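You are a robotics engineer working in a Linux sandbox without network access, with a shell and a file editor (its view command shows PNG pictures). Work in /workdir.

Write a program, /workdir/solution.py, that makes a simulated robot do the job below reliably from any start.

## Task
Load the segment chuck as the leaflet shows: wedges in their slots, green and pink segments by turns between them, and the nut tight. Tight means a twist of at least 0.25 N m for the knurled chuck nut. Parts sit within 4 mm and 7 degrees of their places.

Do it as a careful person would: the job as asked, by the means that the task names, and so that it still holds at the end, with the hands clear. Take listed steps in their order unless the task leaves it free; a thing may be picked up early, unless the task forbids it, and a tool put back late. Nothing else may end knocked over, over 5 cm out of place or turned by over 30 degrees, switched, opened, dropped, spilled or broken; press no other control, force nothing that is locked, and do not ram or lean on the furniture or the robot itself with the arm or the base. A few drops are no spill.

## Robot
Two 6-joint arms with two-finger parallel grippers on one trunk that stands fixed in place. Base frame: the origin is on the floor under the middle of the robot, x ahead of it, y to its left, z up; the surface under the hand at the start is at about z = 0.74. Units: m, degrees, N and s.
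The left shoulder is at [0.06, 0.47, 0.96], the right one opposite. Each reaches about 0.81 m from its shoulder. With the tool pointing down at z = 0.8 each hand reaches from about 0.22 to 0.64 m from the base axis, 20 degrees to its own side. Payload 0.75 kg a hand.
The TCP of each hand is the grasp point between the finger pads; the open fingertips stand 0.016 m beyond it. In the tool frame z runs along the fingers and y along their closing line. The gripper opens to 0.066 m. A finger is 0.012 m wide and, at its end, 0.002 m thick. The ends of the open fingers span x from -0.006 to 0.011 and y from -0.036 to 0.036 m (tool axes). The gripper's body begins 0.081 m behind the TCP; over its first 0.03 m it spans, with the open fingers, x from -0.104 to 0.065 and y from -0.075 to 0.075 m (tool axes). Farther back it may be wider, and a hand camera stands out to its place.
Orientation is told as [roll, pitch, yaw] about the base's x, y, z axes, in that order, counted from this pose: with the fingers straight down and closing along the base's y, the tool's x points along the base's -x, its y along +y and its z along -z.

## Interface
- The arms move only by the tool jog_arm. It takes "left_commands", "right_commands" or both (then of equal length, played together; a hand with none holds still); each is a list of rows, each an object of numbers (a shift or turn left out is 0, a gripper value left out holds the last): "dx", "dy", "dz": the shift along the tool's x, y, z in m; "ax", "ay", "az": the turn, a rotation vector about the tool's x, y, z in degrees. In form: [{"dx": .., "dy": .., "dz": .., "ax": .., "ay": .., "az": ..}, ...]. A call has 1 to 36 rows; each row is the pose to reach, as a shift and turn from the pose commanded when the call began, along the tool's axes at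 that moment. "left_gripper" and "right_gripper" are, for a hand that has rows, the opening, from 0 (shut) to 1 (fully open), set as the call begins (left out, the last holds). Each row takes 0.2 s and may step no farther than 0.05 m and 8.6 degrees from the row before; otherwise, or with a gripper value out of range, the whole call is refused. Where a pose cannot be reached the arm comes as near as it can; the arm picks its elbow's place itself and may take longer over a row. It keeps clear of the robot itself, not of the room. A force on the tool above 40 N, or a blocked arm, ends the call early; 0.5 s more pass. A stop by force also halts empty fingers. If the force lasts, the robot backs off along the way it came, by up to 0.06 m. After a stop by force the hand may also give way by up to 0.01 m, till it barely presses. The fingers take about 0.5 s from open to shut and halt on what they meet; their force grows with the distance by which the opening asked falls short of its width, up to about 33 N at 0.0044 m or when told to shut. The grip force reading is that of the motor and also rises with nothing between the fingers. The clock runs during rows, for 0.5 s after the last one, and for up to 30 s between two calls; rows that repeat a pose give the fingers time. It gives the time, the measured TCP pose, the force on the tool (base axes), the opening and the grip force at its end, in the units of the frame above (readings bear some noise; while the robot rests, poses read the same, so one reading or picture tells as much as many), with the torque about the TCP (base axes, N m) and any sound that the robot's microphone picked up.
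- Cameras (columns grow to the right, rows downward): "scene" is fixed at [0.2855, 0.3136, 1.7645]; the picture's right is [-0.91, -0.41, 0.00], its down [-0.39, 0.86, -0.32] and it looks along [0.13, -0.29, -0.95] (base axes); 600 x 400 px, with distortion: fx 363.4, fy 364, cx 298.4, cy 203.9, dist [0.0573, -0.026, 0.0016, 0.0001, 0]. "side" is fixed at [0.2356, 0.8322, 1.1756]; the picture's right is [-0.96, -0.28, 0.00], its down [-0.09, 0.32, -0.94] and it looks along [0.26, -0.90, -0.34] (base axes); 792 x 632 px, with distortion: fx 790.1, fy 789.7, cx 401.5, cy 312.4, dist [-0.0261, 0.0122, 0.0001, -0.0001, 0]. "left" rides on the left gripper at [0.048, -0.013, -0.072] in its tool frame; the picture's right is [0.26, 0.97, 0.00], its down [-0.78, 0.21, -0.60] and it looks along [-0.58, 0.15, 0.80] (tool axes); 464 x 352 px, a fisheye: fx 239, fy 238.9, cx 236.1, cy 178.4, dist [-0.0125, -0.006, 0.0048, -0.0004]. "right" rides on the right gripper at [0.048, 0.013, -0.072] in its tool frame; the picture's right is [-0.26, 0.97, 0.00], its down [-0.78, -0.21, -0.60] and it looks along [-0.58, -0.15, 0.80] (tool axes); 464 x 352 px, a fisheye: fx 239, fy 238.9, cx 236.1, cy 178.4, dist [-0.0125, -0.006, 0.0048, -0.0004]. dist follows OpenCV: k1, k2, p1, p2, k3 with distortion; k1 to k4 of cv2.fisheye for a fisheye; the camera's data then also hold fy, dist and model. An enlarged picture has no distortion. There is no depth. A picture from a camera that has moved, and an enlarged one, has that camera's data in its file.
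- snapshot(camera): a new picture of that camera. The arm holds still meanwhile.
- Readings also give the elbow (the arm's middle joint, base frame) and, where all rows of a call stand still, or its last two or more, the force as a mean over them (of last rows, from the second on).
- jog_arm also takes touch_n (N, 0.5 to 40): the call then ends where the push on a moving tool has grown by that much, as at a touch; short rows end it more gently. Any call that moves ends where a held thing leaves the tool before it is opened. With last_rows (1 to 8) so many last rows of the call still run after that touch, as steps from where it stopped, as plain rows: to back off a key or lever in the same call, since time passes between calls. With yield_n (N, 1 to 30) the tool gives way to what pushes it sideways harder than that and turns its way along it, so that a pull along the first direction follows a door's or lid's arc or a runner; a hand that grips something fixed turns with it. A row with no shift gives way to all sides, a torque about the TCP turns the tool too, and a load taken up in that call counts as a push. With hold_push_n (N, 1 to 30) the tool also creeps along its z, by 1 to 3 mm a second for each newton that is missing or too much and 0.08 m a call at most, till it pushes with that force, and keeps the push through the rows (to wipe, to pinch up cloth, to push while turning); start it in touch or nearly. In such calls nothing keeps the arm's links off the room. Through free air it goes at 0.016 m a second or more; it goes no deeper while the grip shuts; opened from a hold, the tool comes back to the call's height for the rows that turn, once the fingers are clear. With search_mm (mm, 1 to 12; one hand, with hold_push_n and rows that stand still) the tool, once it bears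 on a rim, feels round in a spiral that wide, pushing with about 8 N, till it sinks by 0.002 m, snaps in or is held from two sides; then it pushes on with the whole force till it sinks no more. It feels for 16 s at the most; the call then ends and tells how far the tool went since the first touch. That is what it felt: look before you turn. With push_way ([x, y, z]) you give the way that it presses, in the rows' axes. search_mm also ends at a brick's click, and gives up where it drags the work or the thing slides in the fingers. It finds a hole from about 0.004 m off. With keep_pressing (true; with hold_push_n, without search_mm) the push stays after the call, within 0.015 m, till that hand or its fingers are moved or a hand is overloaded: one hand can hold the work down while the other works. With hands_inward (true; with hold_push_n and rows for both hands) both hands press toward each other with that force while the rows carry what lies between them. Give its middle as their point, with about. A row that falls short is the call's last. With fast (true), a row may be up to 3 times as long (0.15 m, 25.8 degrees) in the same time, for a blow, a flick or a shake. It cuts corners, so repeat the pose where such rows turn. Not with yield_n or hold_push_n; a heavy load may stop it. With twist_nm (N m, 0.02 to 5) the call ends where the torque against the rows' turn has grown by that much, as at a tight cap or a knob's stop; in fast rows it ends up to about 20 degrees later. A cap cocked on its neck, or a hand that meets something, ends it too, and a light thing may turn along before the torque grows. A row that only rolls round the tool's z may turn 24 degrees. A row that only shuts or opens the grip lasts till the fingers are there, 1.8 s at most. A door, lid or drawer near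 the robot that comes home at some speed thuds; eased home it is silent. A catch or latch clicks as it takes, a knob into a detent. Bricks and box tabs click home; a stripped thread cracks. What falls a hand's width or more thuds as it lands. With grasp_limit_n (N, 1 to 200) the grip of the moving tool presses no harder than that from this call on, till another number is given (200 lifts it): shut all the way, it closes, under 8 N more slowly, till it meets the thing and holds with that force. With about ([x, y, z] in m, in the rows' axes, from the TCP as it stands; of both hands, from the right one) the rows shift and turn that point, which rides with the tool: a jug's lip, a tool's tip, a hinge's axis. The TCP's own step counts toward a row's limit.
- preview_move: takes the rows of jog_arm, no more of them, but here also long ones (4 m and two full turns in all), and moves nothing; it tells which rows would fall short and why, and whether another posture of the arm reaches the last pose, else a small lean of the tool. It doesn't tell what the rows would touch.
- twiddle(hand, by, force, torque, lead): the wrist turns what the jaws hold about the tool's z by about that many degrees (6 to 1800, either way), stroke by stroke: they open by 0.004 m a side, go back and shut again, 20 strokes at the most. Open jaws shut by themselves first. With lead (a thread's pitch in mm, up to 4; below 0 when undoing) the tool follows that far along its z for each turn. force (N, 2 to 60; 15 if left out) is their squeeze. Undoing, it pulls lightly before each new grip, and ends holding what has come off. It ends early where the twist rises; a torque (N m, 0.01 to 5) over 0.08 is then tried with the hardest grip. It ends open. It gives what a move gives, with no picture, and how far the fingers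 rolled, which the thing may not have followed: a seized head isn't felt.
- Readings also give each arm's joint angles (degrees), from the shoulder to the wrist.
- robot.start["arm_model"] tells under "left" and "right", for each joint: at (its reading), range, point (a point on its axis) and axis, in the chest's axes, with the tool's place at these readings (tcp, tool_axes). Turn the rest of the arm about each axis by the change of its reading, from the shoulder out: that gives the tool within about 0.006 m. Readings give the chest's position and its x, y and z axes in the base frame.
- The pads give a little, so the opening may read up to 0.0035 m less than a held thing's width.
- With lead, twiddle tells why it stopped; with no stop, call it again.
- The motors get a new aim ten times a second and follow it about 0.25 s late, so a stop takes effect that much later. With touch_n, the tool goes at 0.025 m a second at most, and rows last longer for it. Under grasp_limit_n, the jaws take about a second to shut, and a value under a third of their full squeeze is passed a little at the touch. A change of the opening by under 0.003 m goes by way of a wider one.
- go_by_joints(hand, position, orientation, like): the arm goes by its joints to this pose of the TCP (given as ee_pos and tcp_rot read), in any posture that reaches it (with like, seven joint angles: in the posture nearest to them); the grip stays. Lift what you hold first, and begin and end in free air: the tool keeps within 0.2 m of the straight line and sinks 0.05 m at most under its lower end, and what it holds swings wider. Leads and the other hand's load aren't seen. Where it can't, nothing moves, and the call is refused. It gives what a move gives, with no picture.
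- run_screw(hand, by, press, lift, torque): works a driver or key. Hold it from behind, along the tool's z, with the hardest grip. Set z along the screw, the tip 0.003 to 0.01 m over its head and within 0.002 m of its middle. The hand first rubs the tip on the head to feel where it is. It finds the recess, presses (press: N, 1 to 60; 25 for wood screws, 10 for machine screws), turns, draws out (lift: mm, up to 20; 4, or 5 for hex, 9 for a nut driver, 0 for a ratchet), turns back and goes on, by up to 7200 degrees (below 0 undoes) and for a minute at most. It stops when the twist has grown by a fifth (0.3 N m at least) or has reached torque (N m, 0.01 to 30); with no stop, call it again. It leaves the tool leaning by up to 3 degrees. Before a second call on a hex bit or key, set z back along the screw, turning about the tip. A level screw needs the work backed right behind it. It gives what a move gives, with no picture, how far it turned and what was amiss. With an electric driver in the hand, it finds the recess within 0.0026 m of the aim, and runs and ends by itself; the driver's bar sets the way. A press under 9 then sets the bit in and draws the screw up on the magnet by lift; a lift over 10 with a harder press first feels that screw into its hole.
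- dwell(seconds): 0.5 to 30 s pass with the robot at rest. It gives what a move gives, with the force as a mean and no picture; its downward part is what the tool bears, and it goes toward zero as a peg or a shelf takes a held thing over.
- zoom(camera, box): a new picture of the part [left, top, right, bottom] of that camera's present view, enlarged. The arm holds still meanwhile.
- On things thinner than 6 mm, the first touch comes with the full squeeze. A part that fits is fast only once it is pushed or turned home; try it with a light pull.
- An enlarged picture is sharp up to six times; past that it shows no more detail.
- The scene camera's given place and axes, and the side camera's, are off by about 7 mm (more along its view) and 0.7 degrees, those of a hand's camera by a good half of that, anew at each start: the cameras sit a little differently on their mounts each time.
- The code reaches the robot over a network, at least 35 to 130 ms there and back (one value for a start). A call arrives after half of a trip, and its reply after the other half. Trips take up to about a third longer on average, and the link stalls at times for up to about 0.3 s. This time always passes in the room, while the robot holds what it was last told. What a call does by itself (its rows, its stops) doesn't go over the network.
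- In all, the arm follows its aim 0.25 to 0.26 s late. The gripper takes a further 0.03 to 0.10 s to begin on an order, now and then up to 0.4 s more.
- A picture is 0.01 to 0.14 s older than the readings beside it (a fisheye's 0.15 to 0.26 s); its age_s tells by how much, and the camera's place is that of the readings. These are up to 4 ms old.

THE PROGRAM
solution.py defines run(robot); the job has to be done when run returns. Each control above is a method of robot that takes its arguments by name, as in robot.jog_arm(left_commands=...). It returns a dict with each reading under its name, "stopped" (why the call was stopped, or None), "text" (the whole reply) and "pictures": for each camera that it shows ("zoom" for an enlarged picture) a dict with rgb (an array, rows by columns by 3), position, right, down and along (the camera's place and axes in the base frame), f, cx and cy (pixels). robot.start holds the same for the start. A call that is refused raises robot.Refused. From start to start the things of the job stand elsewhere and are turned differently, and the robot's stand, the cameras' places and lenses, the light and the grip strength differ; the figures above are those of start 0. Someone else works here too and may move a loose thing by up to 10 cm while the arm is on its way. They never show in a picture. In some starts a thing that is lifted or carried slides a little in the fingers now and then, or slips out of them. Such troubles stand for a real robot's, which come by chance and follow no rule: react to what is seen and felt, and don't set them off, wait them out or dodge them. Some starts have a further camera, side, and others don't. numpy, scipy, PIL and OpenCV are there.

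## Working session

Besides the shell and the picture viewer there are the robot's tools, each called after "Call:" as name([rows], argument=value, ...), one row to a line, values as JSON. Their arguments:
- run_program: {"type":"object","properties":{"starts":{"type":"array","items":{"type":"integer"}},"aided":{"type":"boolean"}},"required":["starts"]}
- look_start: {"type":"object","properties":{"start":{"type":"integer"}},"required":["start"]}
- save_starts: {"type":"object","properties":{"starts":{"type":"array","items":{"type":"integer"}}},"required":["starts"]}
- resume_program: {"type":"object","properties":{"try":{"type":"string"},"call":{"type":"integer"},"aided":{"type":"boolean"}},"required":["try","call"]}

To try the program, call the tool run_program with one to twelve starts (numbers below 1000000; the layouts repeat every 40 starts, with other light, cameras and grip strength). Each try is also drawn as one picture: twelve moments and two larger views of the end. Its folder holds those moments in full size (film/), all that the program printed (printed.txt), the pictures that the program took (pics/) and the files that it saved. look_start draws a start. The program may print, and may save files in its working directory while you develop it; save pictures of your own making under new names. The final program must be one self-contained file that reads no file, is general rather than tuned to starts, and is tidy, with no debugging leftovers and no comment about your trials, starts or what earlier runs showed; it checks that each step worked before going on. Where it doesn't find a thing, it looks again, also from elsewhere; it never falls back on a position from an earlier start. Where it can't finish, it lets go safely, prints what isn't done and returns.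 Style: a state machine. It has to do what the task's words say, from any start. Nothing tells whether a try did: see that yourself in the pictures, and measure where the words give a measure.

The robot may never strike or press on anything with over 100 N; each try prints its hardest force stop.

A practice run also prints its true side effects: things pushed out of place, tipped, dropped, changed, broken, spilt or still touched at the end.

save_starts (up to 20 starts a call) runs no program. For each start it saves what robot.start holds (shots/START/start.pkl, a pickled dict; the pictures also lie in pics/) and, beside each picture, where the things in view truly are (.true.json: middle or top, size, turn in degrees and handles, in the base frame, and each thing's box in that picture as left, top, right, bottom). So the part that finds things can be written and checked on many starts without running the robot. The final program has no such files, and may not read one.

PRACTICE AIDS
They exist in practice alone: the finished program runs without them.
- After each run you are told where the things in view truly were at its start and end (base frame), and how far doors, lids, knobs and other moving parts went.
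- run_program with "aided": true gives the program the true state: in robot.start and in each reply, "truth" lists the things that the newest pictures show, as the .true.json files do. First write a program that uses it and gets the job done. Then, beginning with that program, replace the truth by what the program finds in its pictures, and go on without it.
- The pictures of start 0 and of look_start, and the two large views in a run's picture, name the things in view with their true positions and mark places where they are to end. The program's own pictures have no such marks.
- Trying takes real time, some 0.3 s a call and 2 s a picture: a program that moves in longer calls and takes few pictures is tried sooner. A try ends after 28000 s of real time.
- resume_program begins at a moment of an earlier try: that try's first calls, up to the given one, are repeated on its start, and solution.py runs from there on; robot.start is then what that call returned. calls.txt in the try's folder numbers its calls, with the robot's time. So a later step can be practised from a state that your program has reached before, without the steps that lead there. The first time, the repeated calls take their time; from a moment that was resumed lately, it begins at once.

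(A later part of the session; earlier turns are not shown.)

```bash
cd /workdir && cat src/e_arm.py src/f_bench.py
```

```text
# ---------------------------------------------------------------- arms

class Trouble(Exception):
    """A step did not go as it should."""


OPEN = 0.066
PLAY = np.array([0.19, 0.64, 0.30, 0.05, 0.05, 0.18]) * DEG   # half the lead that friction takes up
PLAY_PER_REACH = np.array([0, 0.53, 0, 0, 0, 0]) * DEG         # for each metre beyond the first half
PLAY_PER_WEIGHT = np.array([0.03, 0.09, 0, 0, 0, 0]) * DEG     # for each newton that is carried
WEIGHT = {"wedge": 2.2, "green": 2.6, "pink": 2.6, "plate": 2.1, "collar": 0.1, "nut": 1.5}
TOUCH = 3.8                                                    # an empty hand that reads more, upward, bears on something
MOST_SAG = 2.5 * DEG
LEAST_TURN = np.array([0.04, 0.05, 0.05, 0, 0, 0.1]) * DEG     # a joint with less to do is left at rest
SCATTER = 0.12 * DEG                                           # of where a joint comes to rest
STIFFNESS = np.array([80.0, 260.0, 220.0, 75.0, 140.0, 30.0])  # N m a radian
STEADY_ERRORS = np.r_[np.full(6, 2.2 * DEG), 8 * MM, 8 * MM, 2 * MM]
POSTURE_ERRORS = np.r_[np.full(3, 1.6 * MM), np.full(3, 0.5 * DEG)]
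SLOW, FAST = 0.018, 0.04                                       # the longest steps of a row
EASE_IN, EASE_OUT = (0.2, 0.5, 0.8), (0.06, 0.12, 0.25, 0.45, 0.7)
ROW_KEYS = ("dx", "dy", "dz", "ax", "ay", "az")


def eased(length):
    """Shares of a way, one a row, that would take so many rows at full speed."""
    for count in itertools.count(1):
        speeds = np.minimum(np.r_[EASE_IN, np.ones(count)][:count], np.r_[EASE_OUT, np.ones(count)][count - 1::-1])
        if speeds.sum() >= length:
            return np.cumsum(speeds) / speeds.sum()


class Arm:
    """One arm: it learns from its camera how far its readings are off, and leads each joint by its friction."""

    def __init__(self, robot, side):
        self.robot, self.side = robot, side
        self.chain = Chain(robot.start["arm_model"][side], robot.start["chest position"])
        self.errors = np.zeros(15)       # joint offsets, shift of the base, step of the tool in this posture
        self.doubt = np.diag(np.r_[STEADY_ERRORS, POSTURE_ERRORS] ** 2)
        self.load = None                 # the held body, in the tool frame
        self.hold = None                 # its pose as it was gripped, or after it last slid
        self.glimpse = None              # its pose as the last picture alone showed it
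        self.q = None
        self.read(robot.start)
        self.command = self.q
        self.sag = np.zeros(6)           # the command's lead at which friction bears nothing
        self.sag_doubt = np.full(6, DEG ** 2)
        self.way = np.zeros(6)           # how each joint was last driven
        self.parked = False
        view = View(robot.start["pictures"][side])
        self.mount = find_mount(view, inverse(self.chain.forward(self.q)) @ view.told, self.gap).camera

    def read(self, reply):
        R = Rotation.from_euler("xyz", reply[self.side + "_tcp_rot"], degrees=True).as_matrix() * (-1, 1, -1)
        q = self.chain.solve(pose(reply[self.side + "_ee_pos"], R))[0]
        if self.q is not None:
            keep = np.r_[np.ones(9), np.full(6, np.exp(-norm(q - self.q) / (50 * DEG)))]
            self.errors *= keep
            self.doubt *= np.outer(keep, keep)
            self.doubt[9:, 9:] += np.diag(POSTURE_ERRORS ** 2) * (1 - keep[-1] ** 2)
        self.q, self.gap, self.force = q, reply[self.side + "_finger_gap"], np.array(reply[self.side + "_force"])

    def carry(self, body):
        self.load = body.at(inverse(self.tool) @ body.T)
        self.hold, self.glimpse = self.load.T, None

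    @property
    def weight(self):
        return WEIGHT[self.load.kind] if self.load else 0.0

    @property
    def play(self):
        reach = norm((self.tool[:3, 3] - self.chain.shoulder)[:2])
        return PLAY + PLAY_PER_REACH * (reach - 0.5) + PLAY_PER_WEIGHT * self.weight

    @property
    def bears(self):
        return self.force[2] > TOUCH - self.weight

    def true_pose(self, q):
        return shifted(nudged(self.chain.forward(q + self.errors[:6]), self.errors[9:]), self.errors[6:9])

    @property
    def tool(self):
        return self.true_pose(self.q)

    @property
    def camera(self):
        return self.tool @ self.mount

    def solve(self, tools):
        """Joint readings at which the tool truly has these poses, and the stretch that is left."""
        q, slack = self.chain.solve(shifted(tools, -self.errors[6:9]) @ inverse(nudged(pose(), self.errors[9:])))
        return q - self.errors[:6], slack

    def strain(self, tools):
        """How near these poses are to the end of the arm's reach: small is easy, infinite is beyond it."""
        q, slack = self.solve(tools)
        room = np.minimum(q - self.chain.limits[:, 0], self.chain.limits[:, 1] - q) / DEG
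        room = np.min([room[..., 1] - 1, room[..., 5] - 5, q[..., 4] / DEG - 12, room[..., [0, 2, 3, 4]].min(-1) - 3], 0)
        return np.where((room > 0) & (slack > 4 * MM), 6 * np.exp(-abs(room) / 4) + 0.05 / abs(slack), np.inf)

    # -- what the camera teaches

    def camera_slopes(self):
        R, p = self.mount[:3, :3], self.mount[:3, 3]
        to_camera = np.block([[R.T, R.T @ np.cross(np.eye(3), p).T], [np.zeros((3, 3)), R.T]])
        return to_camera @ np.c_[self.chain.jacobian(self.q + self.errors[:6]),
                                 np.r_[self.tool[:3, :3].T, np.zeros((3, 3))], np.eye(6)]

    def camera_spread(self):
        slopes = self.camera_slopes()
        return np.linalg.cholesky(slopes @ self.doubt @ slopes.T)

    def learn(self, fit):
        slopes = self.camera_slopes()
        before = slopes @ self.doubt @ slopes.T
        gain = self.doubt @ slopes.T @ np.linalg.inv(before)
        self.doubt -= gain @ (before - fit.covariance) @ gain.T
        self.doubt[9:, 9:] += np.diag((0.4 * POSTURE_ERRORS) ** 2)
        for _ in range(2):
            self.errors += gain @ difference(self.camera, fit.camera)

    def picture(self):
        return View(self.robot.snapshot(camera=self.side)["pictures"][self.side],
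                    finger_bodies(inverse(self.mount), self.gap))

    # -- moving

    def send(self, commands, gap=None):
        """Runs the motors through these joint angles; a gap is set as they start."""
        fingers = {} if gap is None else {self.side + "_gripper": float(np.clip(gap / OPEN, 0, 1))}
        while len(commands):
            start = self.chain.forward(self.command)
            steps = [np.zeros(6)]
            while len(commands) and len(steps) <= 36 and norm(steps[-1][3:]) < 140 * DEG:
                jump = difference(start, self.chain.forward(commands[0])) - steps[-1]
                share = 1 / max(1, np.ceil(norm(jump[:3]) / 0.049), np.ceil(norm(jump[3:]) / (8.4 * DEG)))
                self.command = self.command + (commands[0] - self.command) * share
                steps.append(difference(start, self.chain.forward(self.command)).round(9))
                commands = commands[1:] if share == 1 else commands
            rows = [dict(zip(ROW_KEYS, map(float, np.r_[step[:3], step[3:] / DEG]))) for step in steps[1:]]
            reply = self.robot.jog_arm(**{self.side + "_commands": rows}, **fingers)
            self.read(reply)
            fingers = {}
            if reply["stopped"] or "out of reach" in reply["text"]:
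                self.forget_command()
                raise Trouble(f"the {self.side} arm {reply['stopped'] or 'fell short'}")

    def forget_command(self):
        """For when the robot has set the motors' aim by itself."""
        self.command = self.q + self.sag
        self.sag_doubt[:] = DEG ** 2

    def follow(self, path, gap=None, lead=0):
        """Moves the joints through these readings, each led by its friction in the way that it turns."""
        commands, last, play = [], self.q, self.play
        self.way = np.zeros(6)
        for q in path:
            turns = abs(q - last) > LEAST_TURN
            self.way = np.where(turns, np.sign(q - last), self.way)
            last = np.where(turns, q, last)
            commands.append(np.clip(q + self.sag + play * self.way + lead, *self.chain.limits.T))
        self.sag_doubt += (0.04 * DEG) ** 2 + (0.03 * norm(path[-1] - self.q)) ** 2
        self.parked = False
        self.send(commands, gap)

    def hang_free(self):
        """Learns the sag from where the joints came to rest, with nothing but friction holding them back."""
        lead, play = self.command - self.q, self.play
        gain = abs(self.way) * self.sag_doubt / (self.sag_doubt + SCATTER ** 2)
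        self.sag += gain * (lead - play * self.way - self.sag)
        self.sag = np.clip(self.sag, lead - play - 2 * SCATTER, lead + play + 2 * SCATTER)
        self.sag_doubt *= 1 - gain
        astray = np.where(abs(self.sag) > MOST_SAG, self.sag, 0)
        self.command, self.sag = self.command - astray, self.sag - astray

    def relax(self):
        """Takes the push off the tool without moving it."""
        self.send(np.linspace(self.command, self.q + self.sag, 4)[1:])

    def within_reach(self, T):
        """The pose, drawn toward the shoulder as far as it is too distant."""
        inward = unit((self.chain.shoulder - T[:3, 3]) * (1, 1, 0))
        for _ in range(4):
            T = shifted(T, inward * max(0, 4 * MM - self.solve(T)[1]))
        return T

    def line(self, start, goal, stride):
        """Joint readings along a straight line, easing in and out."""
        a, b = (self.solve(self.within_reach(T))[0] for T in (start, goal))
        samples = [self.true_pose(q) for q in np.linspace(a, b, 7)]
        turn = sum(norm(difference(A, B)[3:]) for A, B in zip(samples, samples[1:]))
        way = goal[:3, 3] - start[:3, 3]
        poses = [pose(start[:3, 3] + way * share, self.true_pose(a + (b - a) * share)[:3, :3])
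                 for share in eased(max(norm(way) / stride, turn / (7 * DEG)))]
        return [self.solve(self.within_reach(T))[0] for T in poses]

    def path(self, goals, stride):
        return [q for start, goal in zip([self.tool, *goals], goals) for q in self.line(start, goal, stride)]

    def move(self, *goals, stride=SLOW, gap=None):
        """Goes through free air by way of these poses."""
        self.follow(self.path(goals, stride), gap)
        self.hang_free()

    def miss(self, goal, point=(0, 0, 0)):
        """How far the tool's point is from its goal; heights count by half and a degree counts as a millimetre."""
        shift = (apply(goal, point) - apply(self.tool, point)) * (1, 1, 0.5)
        return max(norm(shift), norm(difference(self.tool, goal)[3:]) / DEG * MM)

    def settle(self, goal, tolerance, point=(0, 0, 0), tries=2):
        for _ in range(tries):
            if self.miss(goal, point) > tolerance:
                self.move(goal)

    def sink(self, goal, enough=1.5 * MM):
        """Goes down to a pose, unless it comes to bear on something before; gives the height that is left."""
        aim = goal
        for _ in range(3):
            self.follow(self.path([aim], SLOW))
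            left = (self.tool - goal)[2, 3]
            if self.bears:
                break
            self.hang_free()
            if left < enough:
                break
            aim = shifted(goal, -UP * left / 2)
        return left

    def grip(self, gap):
        self.send([self.command], gap)
        self.sag_doubt += (0.5 * DEG) ** 2


# ---------------------------------------------------------------- the bench and the hand on it

ORDER = ["wedge"] * 6 + ["green"] * 3 + ["pink"] * 3 + ["plate", "collar", "nut"]
ROUND = ("plate", "collar", "nut")
WEDGE_TOP = FLOOR + HEIGHT["wedge"]
HUB_TOP = WEDGE_TOP + HEIGHT["plate"]
COLLAR_TOP = HUB_TOP + HEIGHT["collar"]


# A place has a pose in the chuck's frame and a way in. The part's foot is first held at the height "hover",
# then lowered to "gate", both at the radial offset "aside" where it has more room, and only there brought over
# its place. On its way down from there it passes ledges on which it may catch.
Place = namedtuple("Place", "pose aside hover gate ledges")


def round_pose(radius, angle):
    return pose(heading(angle) * radius + UP * FLOOR, rot(UP * angle))


PLACES = {("slot", k): Place(round_pose(0.0643, k * 60 * DEG), -0.004, 0.047, 0.0325, [STAR_TOP]) for k in range(6)}
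PLACES.update({("pocket", k): Place(round_pose(0.0784, (k + 0.5) * 60 * DEG), 0.004, 0.056, 0.042,
                                    [RIM_TOP - MM, STAR_TOP]) for k in range(6)})
PLACES.update({(kind, 0): Place(pose(UP * z), 0.0, 0.110, 0.099, [STUD_TOP - MM])
               for kind, z in zip(ROUND, (WEDGE_TOP, HUB_TOP, COLLAR_TOP))})


def leaflet_body(middle, yaw):
    """The leaflet on its stand, from the middle of its front edge."""
    shape = Shape(1.0)
    low = np.array([(0, -0.215, 0), (0.25, -0.215, 0), (0.25, 0.215, 0), (0, 0.215, 0)])
    shape.add_solid(low, low + np.outer((1, 0, 0, 1), (0.14, 0, 0)) + UP * 0.265)
    return Body("leaflet", flat_pose(*middle[:2], yaw), shape)


class Bench:
    """What is known of the table and of the things on it."""

    def __init__(self):
        self.chuck = None
        self.leaflet = None
        self.edge = None      # x of the table's near edge
        self.loose = []
        self.seated = {}
        self.lane = []        # the chuck along the way that it is to be slid

    def bodies(self, without=None):
        return [b for b in [self.chuck, *self.seated.values(), *self.loose] if b is not without]

    def obstacles(self, without=None):
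        return self.bodies(without) + [self.leaflet]

    def place_pose(self, place):
        """The pose of a part in its place; a segment's is midway between the wedges as they lie."""
        T = self.chuck.T @ PLACES[place].pose
        beside = [self.seated.get(("slot", (place[1] + n) % 6)) for n in (0, 1)]
        if place[0] == "pocket" and all(beside):
            offsets = [difference(self.place_pose(("slot", (place[1] + n) % 6)), wedge.T)
                       for n, wedge in enumerate(beside)]
            T = T @ pose((0, np.mean([step[1] + 0.012 * step[5] for step in offsets]), 0))
        return T

    def next_kind(self):
        missing = list(ORDER)
        for body in self.seated.values():
            missing.remove(body.kind)
        return missing[0] if missing else None

    def free_places(self, kind):
        if kind in ROUND:
            return [(kind, 0)]
        if kind == "wedge":
            return [("slot", k) for k in range(6) if ("slot", k) not in self.seated]
        taken = [(k, body.kind) for (name, k), body in self.seated.items() if name == "pocket"]
        return [("pocket", k) for k in range(6) if ("pocket", k) not in self.seated
                and all(((k - other) % 2 == 0) == (kind == colour) for other, colour in taken)]

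    def room(self, points, without=None):
        """Each point's distance from the nearest thing or edge of the table."""
        gaps = [body.distance(points) for body in self.obstacles(without) + self.lane]
        return np.min(gaps + [points[:, 0] - self.edge], 0)


def box_points(x, y, z):
    """Points on the lower face and the sides of a box in the tool frame."""
    axes = [np.linspace(a, b, int((b - a) / 0.013) + 2) for a, b in (x, y, z)]
    points = np.array(list(itertools.product(*axes)))
    return points[np.isin(points[:, 0], x) | np.isin(points[:, 1], y) | (points[:, 2] == z[1])]


HAND_BODY = np.concatenate([box_points((-0.025, 0.025), (-0.079, 0.079), (-0.100, -0.075)),
                            box_points((-0.040, 0.024), (-0.033, 0.033), (-0.190, -0.110)),
                            box_points((-0.115, -0.045), (-0.028, 0.028), (-0.120, -0.098)),
                            box_points((0.040, 0.071), (-0.030, 0.030), (-0.090, -0.066))])


def finger_points(side):
    outlines = [finger_outline(side, rise * MM) for rise in (0, 3, 6, 10, 15, 21, 28, 36, 44, 52, 60)]
    middles = [(outline + np.roll(outline, 1, 0)) / 2 for outline in outlines]
    root = box_points((-0.030, 0.031), (0.004, 0.036), (-0.070, -0.044)) * (1, side, 1)
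    return np.concatenate(outlines + middles + [root])


FINGER_POINTS = {side: finger_points(side) for side in (-1, 1)}


def hand_points(gap):
    return np.concatenate([FINGER_POINTS[side] + (0, side * gap / 2, 0) for side in (-1, 1)] + [HAND_BODY])


def clearance(tools, points, obstacles, enough=0.04):
    """For each tool pose, how far these points of the tool stay from the obstacles, and from the table."""
    placed = np.einsum("nij,pj->npi", tools[:, :3, :3], points) + tools[:, None, :3, 3]
    gaps = np.full(placed.shape[:2], enough)
    for body in obstacles:
        near = norm(placed - body.middle) < body.shape.radius + enough
        near &= placed[..., 2] < apply(body.T, body.shape.corners)[:, 2].max() + enough
        if near.any():
            gaps[near] = np.minimum(gaps[near], body.distance(placed[near]))
    return gaps.min(1), placed[..., 2].min(1) - TABLE_Z
```

```bash
cd /workdir && cat src/c_view.py src/g_look.py
```

```text
# ---------------------------------------------------------------- pictures and pose fitting

class View:
    """One picture, its lens, the camera's pose as told, and the bodies that ride with the camera."""

    def __init__(self, picture, riders=()):
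        self.riders = list(riders)
        self.rgb = np.ascontiguousarray(picture["rgb"])
        self.focus = np.array([picture["f"], picture.get("fy", picture["f"])])
        self.centre = np.array([picture["cx"], picture["cy"]])
        self.model = picture.get("model")
        self.k = picture.get("dist")
        self.size = np.array(self.rgb.shape[1::-1])
        u, _, vt = np.linalg.svd(np.array([picture["right"], picture["down"], picture["along"]]).T)
        self.told = pose(picture["position"], u @ vt)
        self.tones = cv2.GaussianBlur(np.sqrt(self.rgb.astype(np.float32) + 8), (0, 0), 0.6)

    def project(self, X):
        k = self.k
        if self.model == "fisheye":
            radius = norm(X[..., :2]) + 1e-12
            angle = np.arctan2(radius, X[..., 2])
            a2 = np.minimum(angle * angle, 2.5)
            x = X[..., :2] * (angle * (1 + a2 * (k[0] + a2 * (k[1] + a2 * (k[2] + a2 * k[3])))) / radius)[..., None]
        else:
            x = X[..., :2] / np.maximum(X[..., 2:], 1e-3)
            if self.model:
                a, b = x[..., 0], x[..., 1]
                r2 = np.minimum(a * a + b * b, 1.5)
                x = x * (1 + r2 * (k[0] + r2 * (k[1] + r2 * k[4])))[..., None] + np.stack(
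                    [2 * k[2] * a * b + k[3] * (r2 + 2 * a * a), k[2] * (r2 + 2 * b * b) + 2 * k[3] * a * b], -1)
        return x * self.focus + self.centre

    def rays(self, pixels):
        """Unit directions, in the camera's frame, of what these pixels show."""
        x = (pixels - self.centre) / self.focus
        for _ in range(6):
            if self.model == "fisheye":
                angle = norm(x)[..., None] + 1e-9
                rays = np.concatenate([x * np.sin(angle) / angle, np.cos(angle)], -1)
            else:
                rays = unit(np.concatenate([x, np.ones_like(x[..., :1])], -1))
            x = x + (pixels - self.project(rays)) / self.focus
        return rays

    def on_plane(self, camera, pixels, z):
        rays = self.rays(pixels) @ camera[:3, :3].T
        return camera[:3, 3] + rays * ((z - camera[2, 3]) / np.minimum(rays[..., 2:], -1e-3))

    def shows(self, pixels, border=3):
        inside = ((pixels > border) & (pixels < self.size - 1 - border)).all(-1)
        if self.model == "fisheye":
            inside &= norm((pixels - self.centre) / self.focus) < 0.98
        return inside

    def edge_candidates(self, pixels, normals, reach):
        """Offsets along each normal, and strengths, of the strongest edges near each pixel."""
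        offsets = np.arange(-reach - 1, reach + 1.1, 0.5)
        line = pixels[:, None] + offsets[None, :, None] * normals[:, None]
        aside = (normals[:, ::-1] * (-1, 1))[:, None]
        profile = sum(sample(self.tones, line + aside * n, cv2.INTER_CUBIC) for n in (-1.2, 0, 1.2)) / 3
        slope = norm(profile[:, 2:] - profile[:, :-2])
        before, here, after = slope[:, :-2], slope[:, 1:-1], slope[:, 2:]
        strength = np.where((here > before) & (here >= after), here, 0)
        place = offsets[2:-2] + 0.25 * (before - after) / np.minimum(before - 2 * here + after, -1e-6)
        best = np.argsort(-strength, 1)[:, :4]
        strength = np.take_along_axis(strength, best, 1)
        return np.where(strength > 0, np.take_along_axis(place, best, 1), 0), strength


def sample(image, pixels, method=cv2.INTER_LINEAR):
    """Values of an image at a grid (rows, columns, 2) of pixels."""
    return cv2.remap(image, pixels.astype(np.float32), None, method, borderMode=cv2.BORDER_REPLICATE)


def unhidden(points, eye, bodies, own=None):
    """Which of these points (base frame) no body hides from the eye."""
    free = np.ones(len(points), bool)
    sight = unit(points - eye)
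    for other in bodies:
        test = free & (norm(np.cross(sight, other.middle - eye)) < other.shape.radius + 2 * MM)
        if test.any():
            back = inverse(other.T)
            margin = -0.3 * MM if other is own else 1.2 * MM if other.kind == "finger" else 0.2 * MM
            free[test] = ~other.shape.hides(apply(back, points[test]), apply(back, eye), margin)
    return free


def visible_edges(view, camera, body, bodies):
    points, along, out = body.shape.facing_edges(apply(inverse(body.T), camera[:3, 3]))
    keep = view.shows(view.project(apply(inverse(camera) @ body.T, points)))
    others = [b for b in bodies if b is not body and not (b.kind == body.kind == "finger")]
    others += [b.at(camera @ b.T) for b in view.riders]
    keep[keep] = unhidden(apply(body.T, points[keep]), camera[:3, 3], [body] + others, body)
    return points[keep], along[keep], out[keep]


def image_normals(view, X, along):
    pixels = view.project(X)
    return pixels, unit(view.project(X + along * 1e-4) - pixels)[:, ::-1] * (1, -1)


Fit = namedtuple("Fit", "camera bodies support counts covariance")
STEP_DOWN = (7, 5, 3.5, 2.5, 2.5)
EDGE_FLOOR, EDGE_FULL = 0.12, 0.8


def fit_edges(view, camera, camera_spread, bodies, spreads, blockers=(), reaches=STEP_DOWN, anchors=None):
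    """Moves the camera and the bodies until their edges lie on the picture's.

    A spread is a matrix whose columns are the steps (see nudged) that count as one standard deviation
    from the anchor; the anchors are the camera's pose and the bodies' poses, the given ones by default.
    """
    anchors = anchors or [camera] + [b.T for b in bodies]
    spreads = [camera_spread] + list(spreads)
    poses = [camera] + [b.T for b in bodies]
    ends = np.cumsum([0] + [s.shape[1] for s in spreads])
    blocks = [slice(a, b) for a, b in zip(ends, ends[1:])]
    x = np.concatenate([np.linalg.pinv(s) @ difference(a, T) for s, a, T in zip(spreads, anchors, poses)])
    for turn, reach in enumerate(reaches):
        placed = [b.at(T) for b, T in zip(bodies, poses[1:])]
        if turn in (0, len(reaches) - 2):
            edges = [visible_edges(view, poses[0], b, placed + list(blockers)) for b in placed]
        matches = {}
        for i, (points, along, _) in enumerate(edges):
            if len(points):
                T = inverse(poses[0]) @ poses[i + 1]
                pixels, normals = image_normals(view, apply(T, points), along @ T[:3, :3].T)
                matches[i] = (points, pixels, normals, *view.edge_candidates(pixels, normals, reach))
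        support, counts = np.zeros(len(bodies)), np.zeros(len(bodies))
        for width in np.array([0.5, 0.4, 0.3]) * reach:
            H, g = np.eye(len(x)), -x.copy()
            for i, (points, pixels, normals, offsets, strength) in matches.items():
                T = inverse(poses[0]) @ poses[i + 1]
                X = apply(T, points)
                now = view.project(X)
                slope = np.stack([((view.project(X + e * 1e-5) - now) * normals).sum(1) for e in np.eye(3)], 1) / 1e-5
                miss = offsets - ((now - pixels) * normals).sum(1)[:, None]
                trust = np.clip((strength - EDGE_FLOOR) / (EDGE_FULL - EDGE_FLOOR), 0, 1)
                trust *= 0.5 + 0.5 * strength / (strength.max(1, keepdims=True) + 1e-9)
                weight = trust * np.exp(-0.5 * (miss / width) ** 2)
                support[i], counts[i] = np.sqrt(weight.max(1)).mean(), len(points)
                weight /= weight.sum(1, keepdims=True) + 0.15
                weight /= 4 * (0.3 + (0.4 * width) ** 2 + (0.2 * MM * norm(slope)[:, None]) ** 2)
                local = slope @ T[:3, :3]
                J = np.zeros((len(points), len(x)))
                J[:, blocks[0]] = -np.c_[slope, np.cross(X, slope)] @ spreads[0]
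                J[:, blocks[i + 1]] = np.c_[local, np.cross(points, local)] @ spreads[i + 1]
                H += J.T @ (J * weight.sum(1)[:, None])
                g += J.T @ (weight * miss).sum(1)
            step = np.linalg.solve(H, g)
            x += step
            poses = [nudged(T, s @ step[block]) for T, s, block in zip(poses, spreads, blocks)]
    covariance = camera_spread @ np.linalg.inv(H)[blocks[0], blocks[0]] @ camera_spread.T
    return Fit(poses[0], [b.at(T) for b, T in zip(bodies, poses[1:])], support, counts, covariance)


def spread(shift, turn, about=(0, 0, 0), axes=np.eye(3)):
    """A spread of so much shift and so much turn (a number or one for each axis) about a point."""
    S = np.kron(np.eye(2), axes) * np.r_[np.broadcast_to(shift, 3), np.broadcast_to(turn, 3)]
    S[:3, 3:] = np.cross(about, S[3:, 3:].T).T
    return S[:, abs(S).sum(0) > 0]


FIXED = np.zeros((6, 0))


def search_shift(view, camera, bodies, blockers, shifts, blur, count=1):
    """The camera's poses, of those shifted by the given steps, at which the most edges agree."""
    points, along = [], []
    for body in bodies:
        p, t, _ = visible_edges(view, camera, body, list(bodies) + list(blockers))
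        points.append(apply(inverse(camera) @ body.T, p))
        along.append(t @ (camera[:3, :3].T @ body.T[:3, :3]).T)
    points, along = np.concatenate(points), np.concatenate(along)
    if len(points) < 10:
        return [camera]
    stride = 1 + len(points) // 350
    points, along = points[::stride], along[::stride]
    normals = image_normals(view, points, along)[1]
    gx, gy = (cv2.Sobel(view.tones, -1, *d, scale=1 / 8) for d in ((1, 0), (0, 1)))
    field = np.dstack([(gx * gx - gy * gy).sum(2), (2 * gx * gy).sum(2)])
    field /= (norm(field) + 0.05)[..., None]
    field = cv2.GaussianBlur(field, (0, 0), blur)
    wanted = np.c_[normals[:, 0] ** 2 - normals[:, 1] ** 2, 2 * normals[:, 0] * normals[:, 1]]
    pixels = view.project(points[None] - (shifts @ camera[:3, :3])[:, None])
    scores = ((sample(field, pixels) * wanted).sum(2) * view.shows(pixels)).sum(1)
    found = []
    for _ in range(count):
        best = shifts[scores.argmax()]
        found.append(shifted(camera, best))
        scores[norm(shifts - best) < 0.3 * norm(shifts).max()] = -np.inf
    return found


def grid(half_widths, steps):
    axes = [np.arange(-round(w / s), round(w / s) + 1) * s
            for w, s in zip(np.broadcast_to(half_widths, 3), np.broadcast_to(steps, 3))]
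    return np.array(list(itertools.product(*axes)))


def find_mount(view, mount, gap):
    """The hand camera's true pose in the tool frame, from the outline of the fingers."""
    fingers = finger_bodies(np.eye(4), gap)
    starts = search_shift(view, mount, fingers, [], grid(7 * MM, MM), 1.5, 3)
    fits = [fit_edges(view, start, spread(3 * MM, 0.2 * DEG), fingers, [FIXED] * 2, reaches=(5, 4, 3, 2.5, 2.5),
                      anchors=[mount] + [f.T for f in fingers]) for start in starts]
    return max(fits, key=lambda fit: fit.support.sum())


# ---------------------------------------------------------------- looking with a hand's camera

SEEN = 0.45        # the share of a body's edges that must be found for it to count as seen
SMALL = ("wedge", "collar", "nut")
CLOSE_IN, WIDE_IN = (3.5, 3, 2.5, 2.5), (9, 7, 5, 3.5, 2.5, 2.5)
LOOSE_SPREAD = spread((2.5 * MM, 2.5 * MM, 0.3 * MM), (0.3 * DEG, 0.3 * DEG, 5 * DEG))
SEATED_SPREAD = spread((0.5 * MM, 0.5 * MM, 0.2 * MM), (0.2 * DEG, 0.2 * DEG, 0.7 * DEG))


def total(fit):
    return fit.support @ fit.counts


def measure_load(arm, bench, view):
    """Finds how the held part sits in the fingers, and gives the share of its edges that was found.

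    A picture tells a small part's tilt less well than the grip did, so that tilt is kept until the part slides.
    """
    back = inverse(arm.mount)
    others = [body.at(inverse(arm.camera) @ body.T) for body in bench.bodies()]
    last = arm.hold if arm.glimpse is None else arm.glimpse
    pad = apply(inverse(last), PAD)

    def fit_from(T, reaches):
        return fit_edges(view, pose(), FIXED, [arm.load.at(T)], [spread(1.5 * MM, 3 * DEG, pad)], others, reaches)

    best = max((fit_from(back @ last, reaches) for reaches in (CLOSE_IN, WIDE_IN)), key=lambda fit: fit.support[0])
    if best.support[0] < 0.7:
        for angle in np.array([0, -7, 7, -15, 15, -25, 25]) * DEG:
            T = back @ pose(PAD, rot(Y * angle)) @ pose(-PAD) @ last
            shifts = grid((0.012, 0.002, 0.016), 0.002) @ back[:3, :3].T
            start = inverse(search_shift(view, pose(), [arm.load.at(T)], others, shifts, 2.0)[0]) @ T
            best = max(best, fit_from(start, STEP_DOWN), key=lambda fit: fit.support[0])
    if best.support[0] > SEEN:
        seen = arm.mount @ best.bodies[0].T
        slid = max(norm(apply(seen, pad) - PAD) / MM, norm(difference(last, seen)[3:]) / (1.3 * DEG))
        if slid > (4 if arm.glimpse is None else 1.3):
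            arm.hold = seen @ inverse(last) @ arm.hold
        arm.glimpse = seen
        if arm.load.kind in SMALL:
            room = spread(0.8 * MM, np.array([0.8, 0.35, 1.0]) * DEG, pad, arm.hold[:3, :3].T)
            seen = arm.mount @ fit_edges(view, pose(), FIXED, best.bodies, [room], others, CLOSE_IN,
                                         [pose(), back @ arm.hold]).bodies[0].T
        arm.load = arm.load.at(seen)
    return best.support[0]


def look(arm, bench, focus=None):
    """Learns from one picture where the hand truly is; gives the focus as it is seen, or None."""
    view = arm.picture()
    if arm.load:
        if measure_load(arm, bench, view) < SEEN:
            raise Trouble(f"the {arm.load.kind} is not seen in the fingers")
        view.riders.append(arm.load.at(inverse(arm.mount) @ arm.load.T))
    camera, room = arm.camera, arm.camera_spread()
    bodies = [body for body in bench.bodies() if body is focus or norm(body.middle - camera[:3, 3]) < 0.4
              and view.shows(view.project(apply(inverse(camera) @ body.T, body.shape.corners)), 0).any()]
    if not bodies:
        return None
    spreads = [FIXED if body is bench.chuck else LOOSE_SPREAD if body in bench.loose
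               else SEATED_SPREAD * (3 if body is focus else 1) for body in bodies]
    distance = norm((focus or bodies[0]).middle - camera[:3, 3])
    width = 3 * norm(room[:2] + distance * np.array([room[4], -room[3]])).max() + 3 * MM
    shifts = grid((width, width, 0), width / 10) @ camera[:3, :3].T
    anchors = [camera] + [body.T for body in bodies]
    starts = search_shift(view, camera, bodies, [], shifts, 2.0, 1 if width < 0.016 else 3)
    fit = max((fit_edges(view, start, room, bodies, spreads, reaches=WIDE_IN, anchors=anchors)
               for start in [camera] + starts), key=total)
    seen = (fit.support > SEEN) & (fit.counts >= 8)
    if fit.counts[seen].sum() < 0.4 * fit.counts.sum() or not seen.any():
        return None
    arm.learn(fit)
    for body, found, good, count in zip(bodies, fit.bodies, seen, fit.counts):
        if good and body is not bench.chuck and (body is focus or count >= 40 and body not in bench.loose):
            body.T = found.T
    return focus if focus and seen[bodies.index(focus)] else None
```

```bash
cd /workdir && cat src/h_plan.py
```

```text
# ---------------------------------------------------------------- planning

X, Y = np.eye(3)[:2]
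PAD = np.array([0.003, 0.0, 0.013])     # the point of the tool that goes to a grip's contact point
SEGMENT_GRIPS = [(X, 0.026, [(0, 0, 66, 0), (0, 0, 56, 0.6), (0, 9, 66, 1), (0, -9, 66, 1), (0, 0, 42, 2)]),
                 (Y, 0.064, [(6, 0, 66, 9), (2, 0, 45, 9)])]
AROUND = [heading(np.array(angle * DEG)) for angle in range(0, 180, 15)]

# For each kind: closing axis, width along it, and contact points (mm) with what each costs.
GRIPS = {
    "wedge": [(Y, 0.022, [(3, 0, 18.5, 0), (3, 0, 22, 0.4), (-6, 0, 21, 1.5), (12, 0, 21, 1.5), (3, 0, 12, 0.3)]),
              (X, 0.051, [(0, 0, 14, 2), (0, 0, 20, 2.2)])],
    "green": SEGMENT_GRIPS,
    "pink": SEGMENT_GRIPS,
    "plate": [(axis, 0.038, [(0, 0, 14, 0), (0, 0, 17, 0.3)]) for axis in AROUND],
    "collar": [(axis, 0.030, [(0, 0, 4.8, 0), (0, 0, 6.3, 0.5), (0, 0, 7.5, 1)]) for axis in AROUND],
    "nut": [(axis, 0.0424, [(0, 0, 9, 0)]) for axis in AROUND],
    "chuck": [(axis, 0.008, [(*axis[:2] * radius, 26, 0) for radius in (96, -96)]) for axis in AROUND],
}
SKEWS = [(yaw, tilt) for yaw in (-24, -12, 0, 12, 24) for tilt in (-20, -10, 0, 10, 20) if yaw or tilt]
MOST_LEAN = 56 * DEG
RELAY_COST = 9.0
NEAREST = 0.345                         # a hand that pulls the chuck nearer would meet the robot's stand

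Grasps = namedtuple("Grasps", "tools widths costs contacts")
Pick = namedtuple("Pick", "cost arm part tool width place")


@lru_cache(None)
def all_grasps(kind):
    """Tool poses in the part's frame."""
    found = []
    pad = PAD * (0, 0, 1) if kind == "nut" else PAD
    for axis, width, contacts in GRIPS[kind]:
        for (*contact, cost), angle, flip in itertools.product(contacts, np.arange(0, 360, 8) * DEG, (1, -1)):
            z = rot(axis * angle) @ -UP
            R = np.c_[np.cross(axis * flip, z), axis * flip, z]
            found.append((pose(np.array(contact) * MM - R @ pad, R), width, cost, np.array(contact) * MM))
    return Grasps(*map(np.array, zip(*found)))


def subset(grasps, keep):
    return Grasps(*(column[keep] for column in grasps))


def grasps_from_above(kind, T):
    """The grasps of a part at this pose that come from above and close about level."""
    grasps = all_grasps(kind)
    heights = T[2, :3] @ grasps.tools[:, :3, :3]
    return subset(grasps, (heights[:, 2] < -np.cos(MOST_LEAN)) & (abs(heights[:, 1]) < 0.6))


def skewed(grasps, T):
    """Grasps a little askew to the part's faces; they reach farther but only serve to fetch it nearer."""
    grasps = subset(grasps, (grasps.costs < 0.5) & (grasps.widths < 0.03))
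    found = []
    for (tool, width, cost, contact), (yaw, tilt) in itertools.product(zip(*grasps), SKEWS):
        R = rot(T[2, :3] * yaw * DEG) @ rot(np.cross(T[2, :3], tool[:3, 1]) * tilt * DEG)
        found.append((pose(contact - R @ contact, R) @ tool, width + 0.012, 4 + (abs(yaw) + abs(tilt)) / 4, contact))
    return [Grasps(*map(np.array, zip(*found)))] if found else []


def effort(arm, tools):
    """The cost of these tool poses for the arm, obstacles aside."""
    lean = np.arccos(np.clip(-tools[..., 2, 2], -1, 1))
    return arm.strain(tools) + np.where(lean < MOST_LEAN + 8 * DEG, (lean / (28 * DEG)) ** 2, np.inf)


def opening(width):
    return np.minimum(width + 0.018, OPEN)


def with_crowding(costs, tools, gaps, obstacles, own=None):
    """The costs, raised where the hand would come close to something."""
    costs = costs.copy()
    gaps = np.broadcast_to(gaps, costs.shape)
    for gap in np.unique(gaps):
        test = np.isfinite(costs) & (gaps == gap)
        if test.any():
            points = hand_points(gap)
            free, height = clearance(tools[test], points, obstacles, 0.02)
            fits = (free > 1.5 * MM) & (height > 1.2 * MM)
            if own is not None:
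                fits &= clearance(tools[test], points, [own], 0.002)[0] > 0.5 * MM
            costs[test] += np.where(fits, 3 * np.exp(-abs(free) / (4 * MM)), np.inf)
    return costs


def taking_costs(bench, arm, part, grasps):
    tools = part.T @ grasps.tools
    return with_crowding(grasps.costs + effort(arm, tools), tools, opening(grasps.widths),
                         bench.obstacles(part), part)


def place_poses(bench, place):
    """The poses that a part may have at the place."""
    T = bench.place_pose(place)
    turns = np.arange(0, 360, 15) * DEG if place[0] in ROUND else [0]
    return np.array([T @ pose(R=rot(UP * turn)) for turn in turns])


def seating_costs(bench, arm, place, holds, widths):
    """For each hold (tool pose in the part's frame), the least cost of seating, and the part's pose for it."""
    poses = place_poses(bench, place)
    tools = poses[:, None] @ holds
    rise = PLACES[place].hover - PLACES[place].pose[2, 3]
    costs = effort(arm, tools) + arm.strain(shifted(tools, UP * rise))
    if place[0] == "nut":
        costs += np.where(tools[..., 2, 2] < -np.cos(4 * DEG), 0, np.inf)
    best = costs.argmin(0), np.arange(len(holds))
    obstacles = [] if place[0] in ROUND else bench.obstacles()
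    return with_crowding(costs[best], tools[best], widths + 0.008, obstacles), poses[best[0]]


def staging_poses(bench, kind, without=None):
    """Upright poses on free stretches of the table, and a cost for being cramped."""
    spots = grid((0.21, 0.42, 0), 0.03) + (0.45, 0, TABLE_Z + 0.01)
    room = bench.room(spots, without) - norm(SHAPES[kind].corners[:, :2]).max()
    yaws = [0] if kind in ROUND else np.arange(0, 360, 20) * DEG
    found = [(flat_pose(x, y, yaw), 3 * np.exp(-free / 0.025))
             for (x, y, _), free in zip(spots, room) if free > 0.022 for yaw in yaws]
    return map(np.array, zip(*found))


def staging_values(bench, arms, kind, without=None):
    """Staging poses, and for each what it would cost to bring a part from there into the chuck."""
    poses, cramp = staging_poses(bench, kind, without)
    if bench.lane:
        far = np.min([norm(poses[:, :2, 3] - arm.chain.shoulder[:2]) for arm in arms], 0)
        return poses, cramp + (np.maximum(abs(far - 0.4) - 0.06, 0) / 0.05) ** 2
    grasps = grasps_from_above(kind, pose())
    values = 40 + 100 * norm(poses[:, :2, 3] - bench.chuck.T[:2, 3])
    for arm in arms:
        onward = grasps.costs + np.min([seating_costs(bench, arm, place, grasps.tools, grasps.widths)[0]
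                                        for place in bench.free_places(kind)], 0)
        best = [i for i in np.argsort(onward)[:60] if np.isfinite(onward[i])]
        if best:
            values = np.minimum(values, (effort(arm, poses[:, None] @ grasps.tools[best]) + onward[best]).min(1))
    return poses, values + cramp


def best_staging(bench, arm, poses, values, hold, width, without=None):
    """The cost of the best staging pose for a part in this hold, and that pose."""
    costs = values + effort(arm, poses @ hold)
    near = np.argsort(costs)[:25]
    costs = with_crowding(costs[near], poses[near] @ hold, width + 0.012, bench.obstacles(without))
    return costs.min(), poses[near[costs.argmin()]]


def direct_picks(bench, arms, parts, places):
    """The cheapest pick for each pair of a part and a place."""
    picks = {}
    upright = grasps_from_above(parts[0].kind, pose())
    for arm in arms:
        seating = [seating_costs(bench, arm, place, upright.tools, upright.widths)[0] for place in places]
        useful = np.isfinite(seating).any(0)
        if not useful.any():
            continue
        grasps = subset(upright, useful)
        for i, part in enumerate(parts):
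            level = abs(grasps.tools[:, :3, 1] @ part.T[2, :3]) < 0.3
            taking = np.where(level, taking_costs(bench, arm, part, grasps), np.inf)
            for j, place in enumerate(places):
                costs = taking + seating[j][useful]
                best = costs.argmin()
                if costs[best] < (picks[i, j].cost if (i, j) in picks else np.inf):
                    picks[i, j] = Pick(costs[best], arm, part, grasps.tools[best], grasps.widths[best], place)
    return picks


def relay_pick(bench, arms, part):
    """The cheapest pick that brings the part to a better spot on the table."""
    poses, values = staging_values(bench, arms, part.kind, part)
    square = grasps_from_above(part.kind, part.T)
    found = []
    for grasps in [square] + skewed(square, part.T):
        grasps = subset(grasps, grasps.tools[:, 2, 2] < -np.cos(MOST_LEAN + 8 * DEG))
        for arm in arms:
            taking = taking_costs(bench, arm, part, grasps)
            for i in np.argsort(taking)[:24]:
                if np.isfinite(taking[i]):
                    onward = best_staging(bench, arm, poses, values, grasps.tools[i], grasps.widths[i], part)[0]
                    found.append(Pick(taking[i] + onward + RELAY_COST, arm, part, grasps.tools[i],
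                                      grasps.widths[i], None))
        if any(pick.cost < 30 for pick in found):
            break
    return min(found, key=lambda pick: pick.cost, default=None)


def plan_pick(bench, arms, kind):
    """The next pick: parts are matched to places so that few need to be set down on the way."""
    parts = [part for part in bench.loose if part.kind == kind]
    places = bench.free_places(kind)
    picks = direct_picks(bench, arms, parts, places)
    costs = np.full((len(parts), len(places)), 2 * RELAY_COST)
    for pair, pick in picks.items():
        costs[pair] = min(pick.cost, costs[pair])
    choices = [slice(0, 6, 2), slice(1, 6, 2)] if kind == "green" and len(places) == 6 else [slice(None)]
    matches = [list(zip(rows, np.arange(len(places))[choice][columns]))
               for choice in choices for rows, columns in [linear_sum_assignment(costs[:, choice])]]
    pair = min(min(matches, key=lambda match: sum(costs[p] for p in match)), key=lambda p: costs[p])
    options = [picks.get(pair)]
    if costs[pair] >= 1.5 * RELAY_COST:
        options += list(picks.values()) + [relay_pick(bench, arms, part) for part in parts]
    return min((pick for pick in options if pick and np.isfinite(pick.cost)), key=lambda p: p.cost, default=None)


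def plan_drag(bench, arms):
    """Where to slide the empty chuck so that both arms reach into it, and the parts that are in the way."""
    here = bench.chuck.T[:3, 3]
    spots = here + grid((0.32, 0.24, 0), 0.01)
    spots = spots[spots[:, 0] > min(max(bench.edge + CHUCK_RADIUS, NEAREST), here[0] - MM)]
    far = np.array([norm((spots - arm.chain.shoulder)[:, :2]) for arm in arms])
    costs = (np.maximum(far - 0.53, 0) ** 2).sum(0) / 0.05 ** 2 + 3 * norm(spots - here)
    lanes = here + (spots - here) * np.linspace(0.08, 1, 12)[:, None, None]
    gaps = np.array([norm(lanes[..., None, :2] - apply(part.T, part.shape.corners)[::2, :2]).min(-1)
                     for part in bench.loose]) - CHUCK_RADIUS
    blocked = gaps.min(1) < 0.014
    costs += np.where(blocked, 2.5, 3 * np.exp(-abs(gaps[:, -1]) / 0.012)).sum(0)
    costs += np.where(bench.leaflet.distance(spots + UP * 0.005) > CHUCK_RADIUS + 0.02, 0, np.inf)
    best = costs.argmin()
    if norm(spots[best] - here) < 0.025:
        return None, []
    return spots[best], [part for part, in_way in zip(bench.loose, blocked[:, best]) if in_way]


def drag_pick(bench, arms, spot):
    """The grasp of the rim, on its leading side, that serves both where the chuck stands and where it is to go."""
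    chuck = bench.chuck
    way = spot - chuck.T[:3, 3]
    grasps = grasps_from_above("chuck", chuck.T)
    ahead = unit(grasps.contacts * (1, 1, 0)) @ (unit(way) @ chuck.T[:3, :3])
    grasps, ahead = subset(grasps, ahead > 0.9), ahead[ahead > 0.9]
    picks = []
    for arm in arms:
        costs = taking_costs(bench, arm, chuck, grasps) + 40 * (1 - ahead)
        for share in (0.5, 1):
            tools = shifted(chuck.T, way * share) @ grasps.tools
            costs = with_crowding(costs + arm.strain(tools), tools, opening(0.008), bench.obstacles(chuck))
        picks.append(Pick(costs.min(), arm, chuck, grasps.tools[costs.argmin()], 0.008, None))
    return min(picks, key=lambda pick: pick.cost)


def route(arm, bench, goal):
    """Poses that lead up and across to over the goal. An empty hand passes over all things, a part goes low."""
    start = arm.tool
    points = hand_points(arm.gap)
    if arm.load:
        points = np.r_[points, apply(arm.load.T, arm.load.shape.edges[::3, :3])]
    lowest = TABLE_Z + (0.02 if arm.load else 0.118)
    floors = [T[2, 3] + max(0, lowest - apply(T, points)[:, 2].min()) for T in (start, goal)]
    found = []
    for rise in np.arange(0, 0.2, 0.015):
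        ends = [shifted(T, UP * (max(floor, min(floors) + rise) - T[2, 3])) for T, floor in zip((start, goal), floors)]
        across = np.array([arm.true_pose(q) for q in arm.line(*ends, 0.02)])
        free, low = clearance(across, points, bench.obstacles() if bench.chuck else [], 0.02)
        found.append((min(free.min(), low.min()), ends))
        if found[-1][0] > 0.014:
            break
    above, over = max(found, key=lambda option: option[0])[1]
    return [above, over] if above[2, 3] > start[2, 3] + MM else [over]
```

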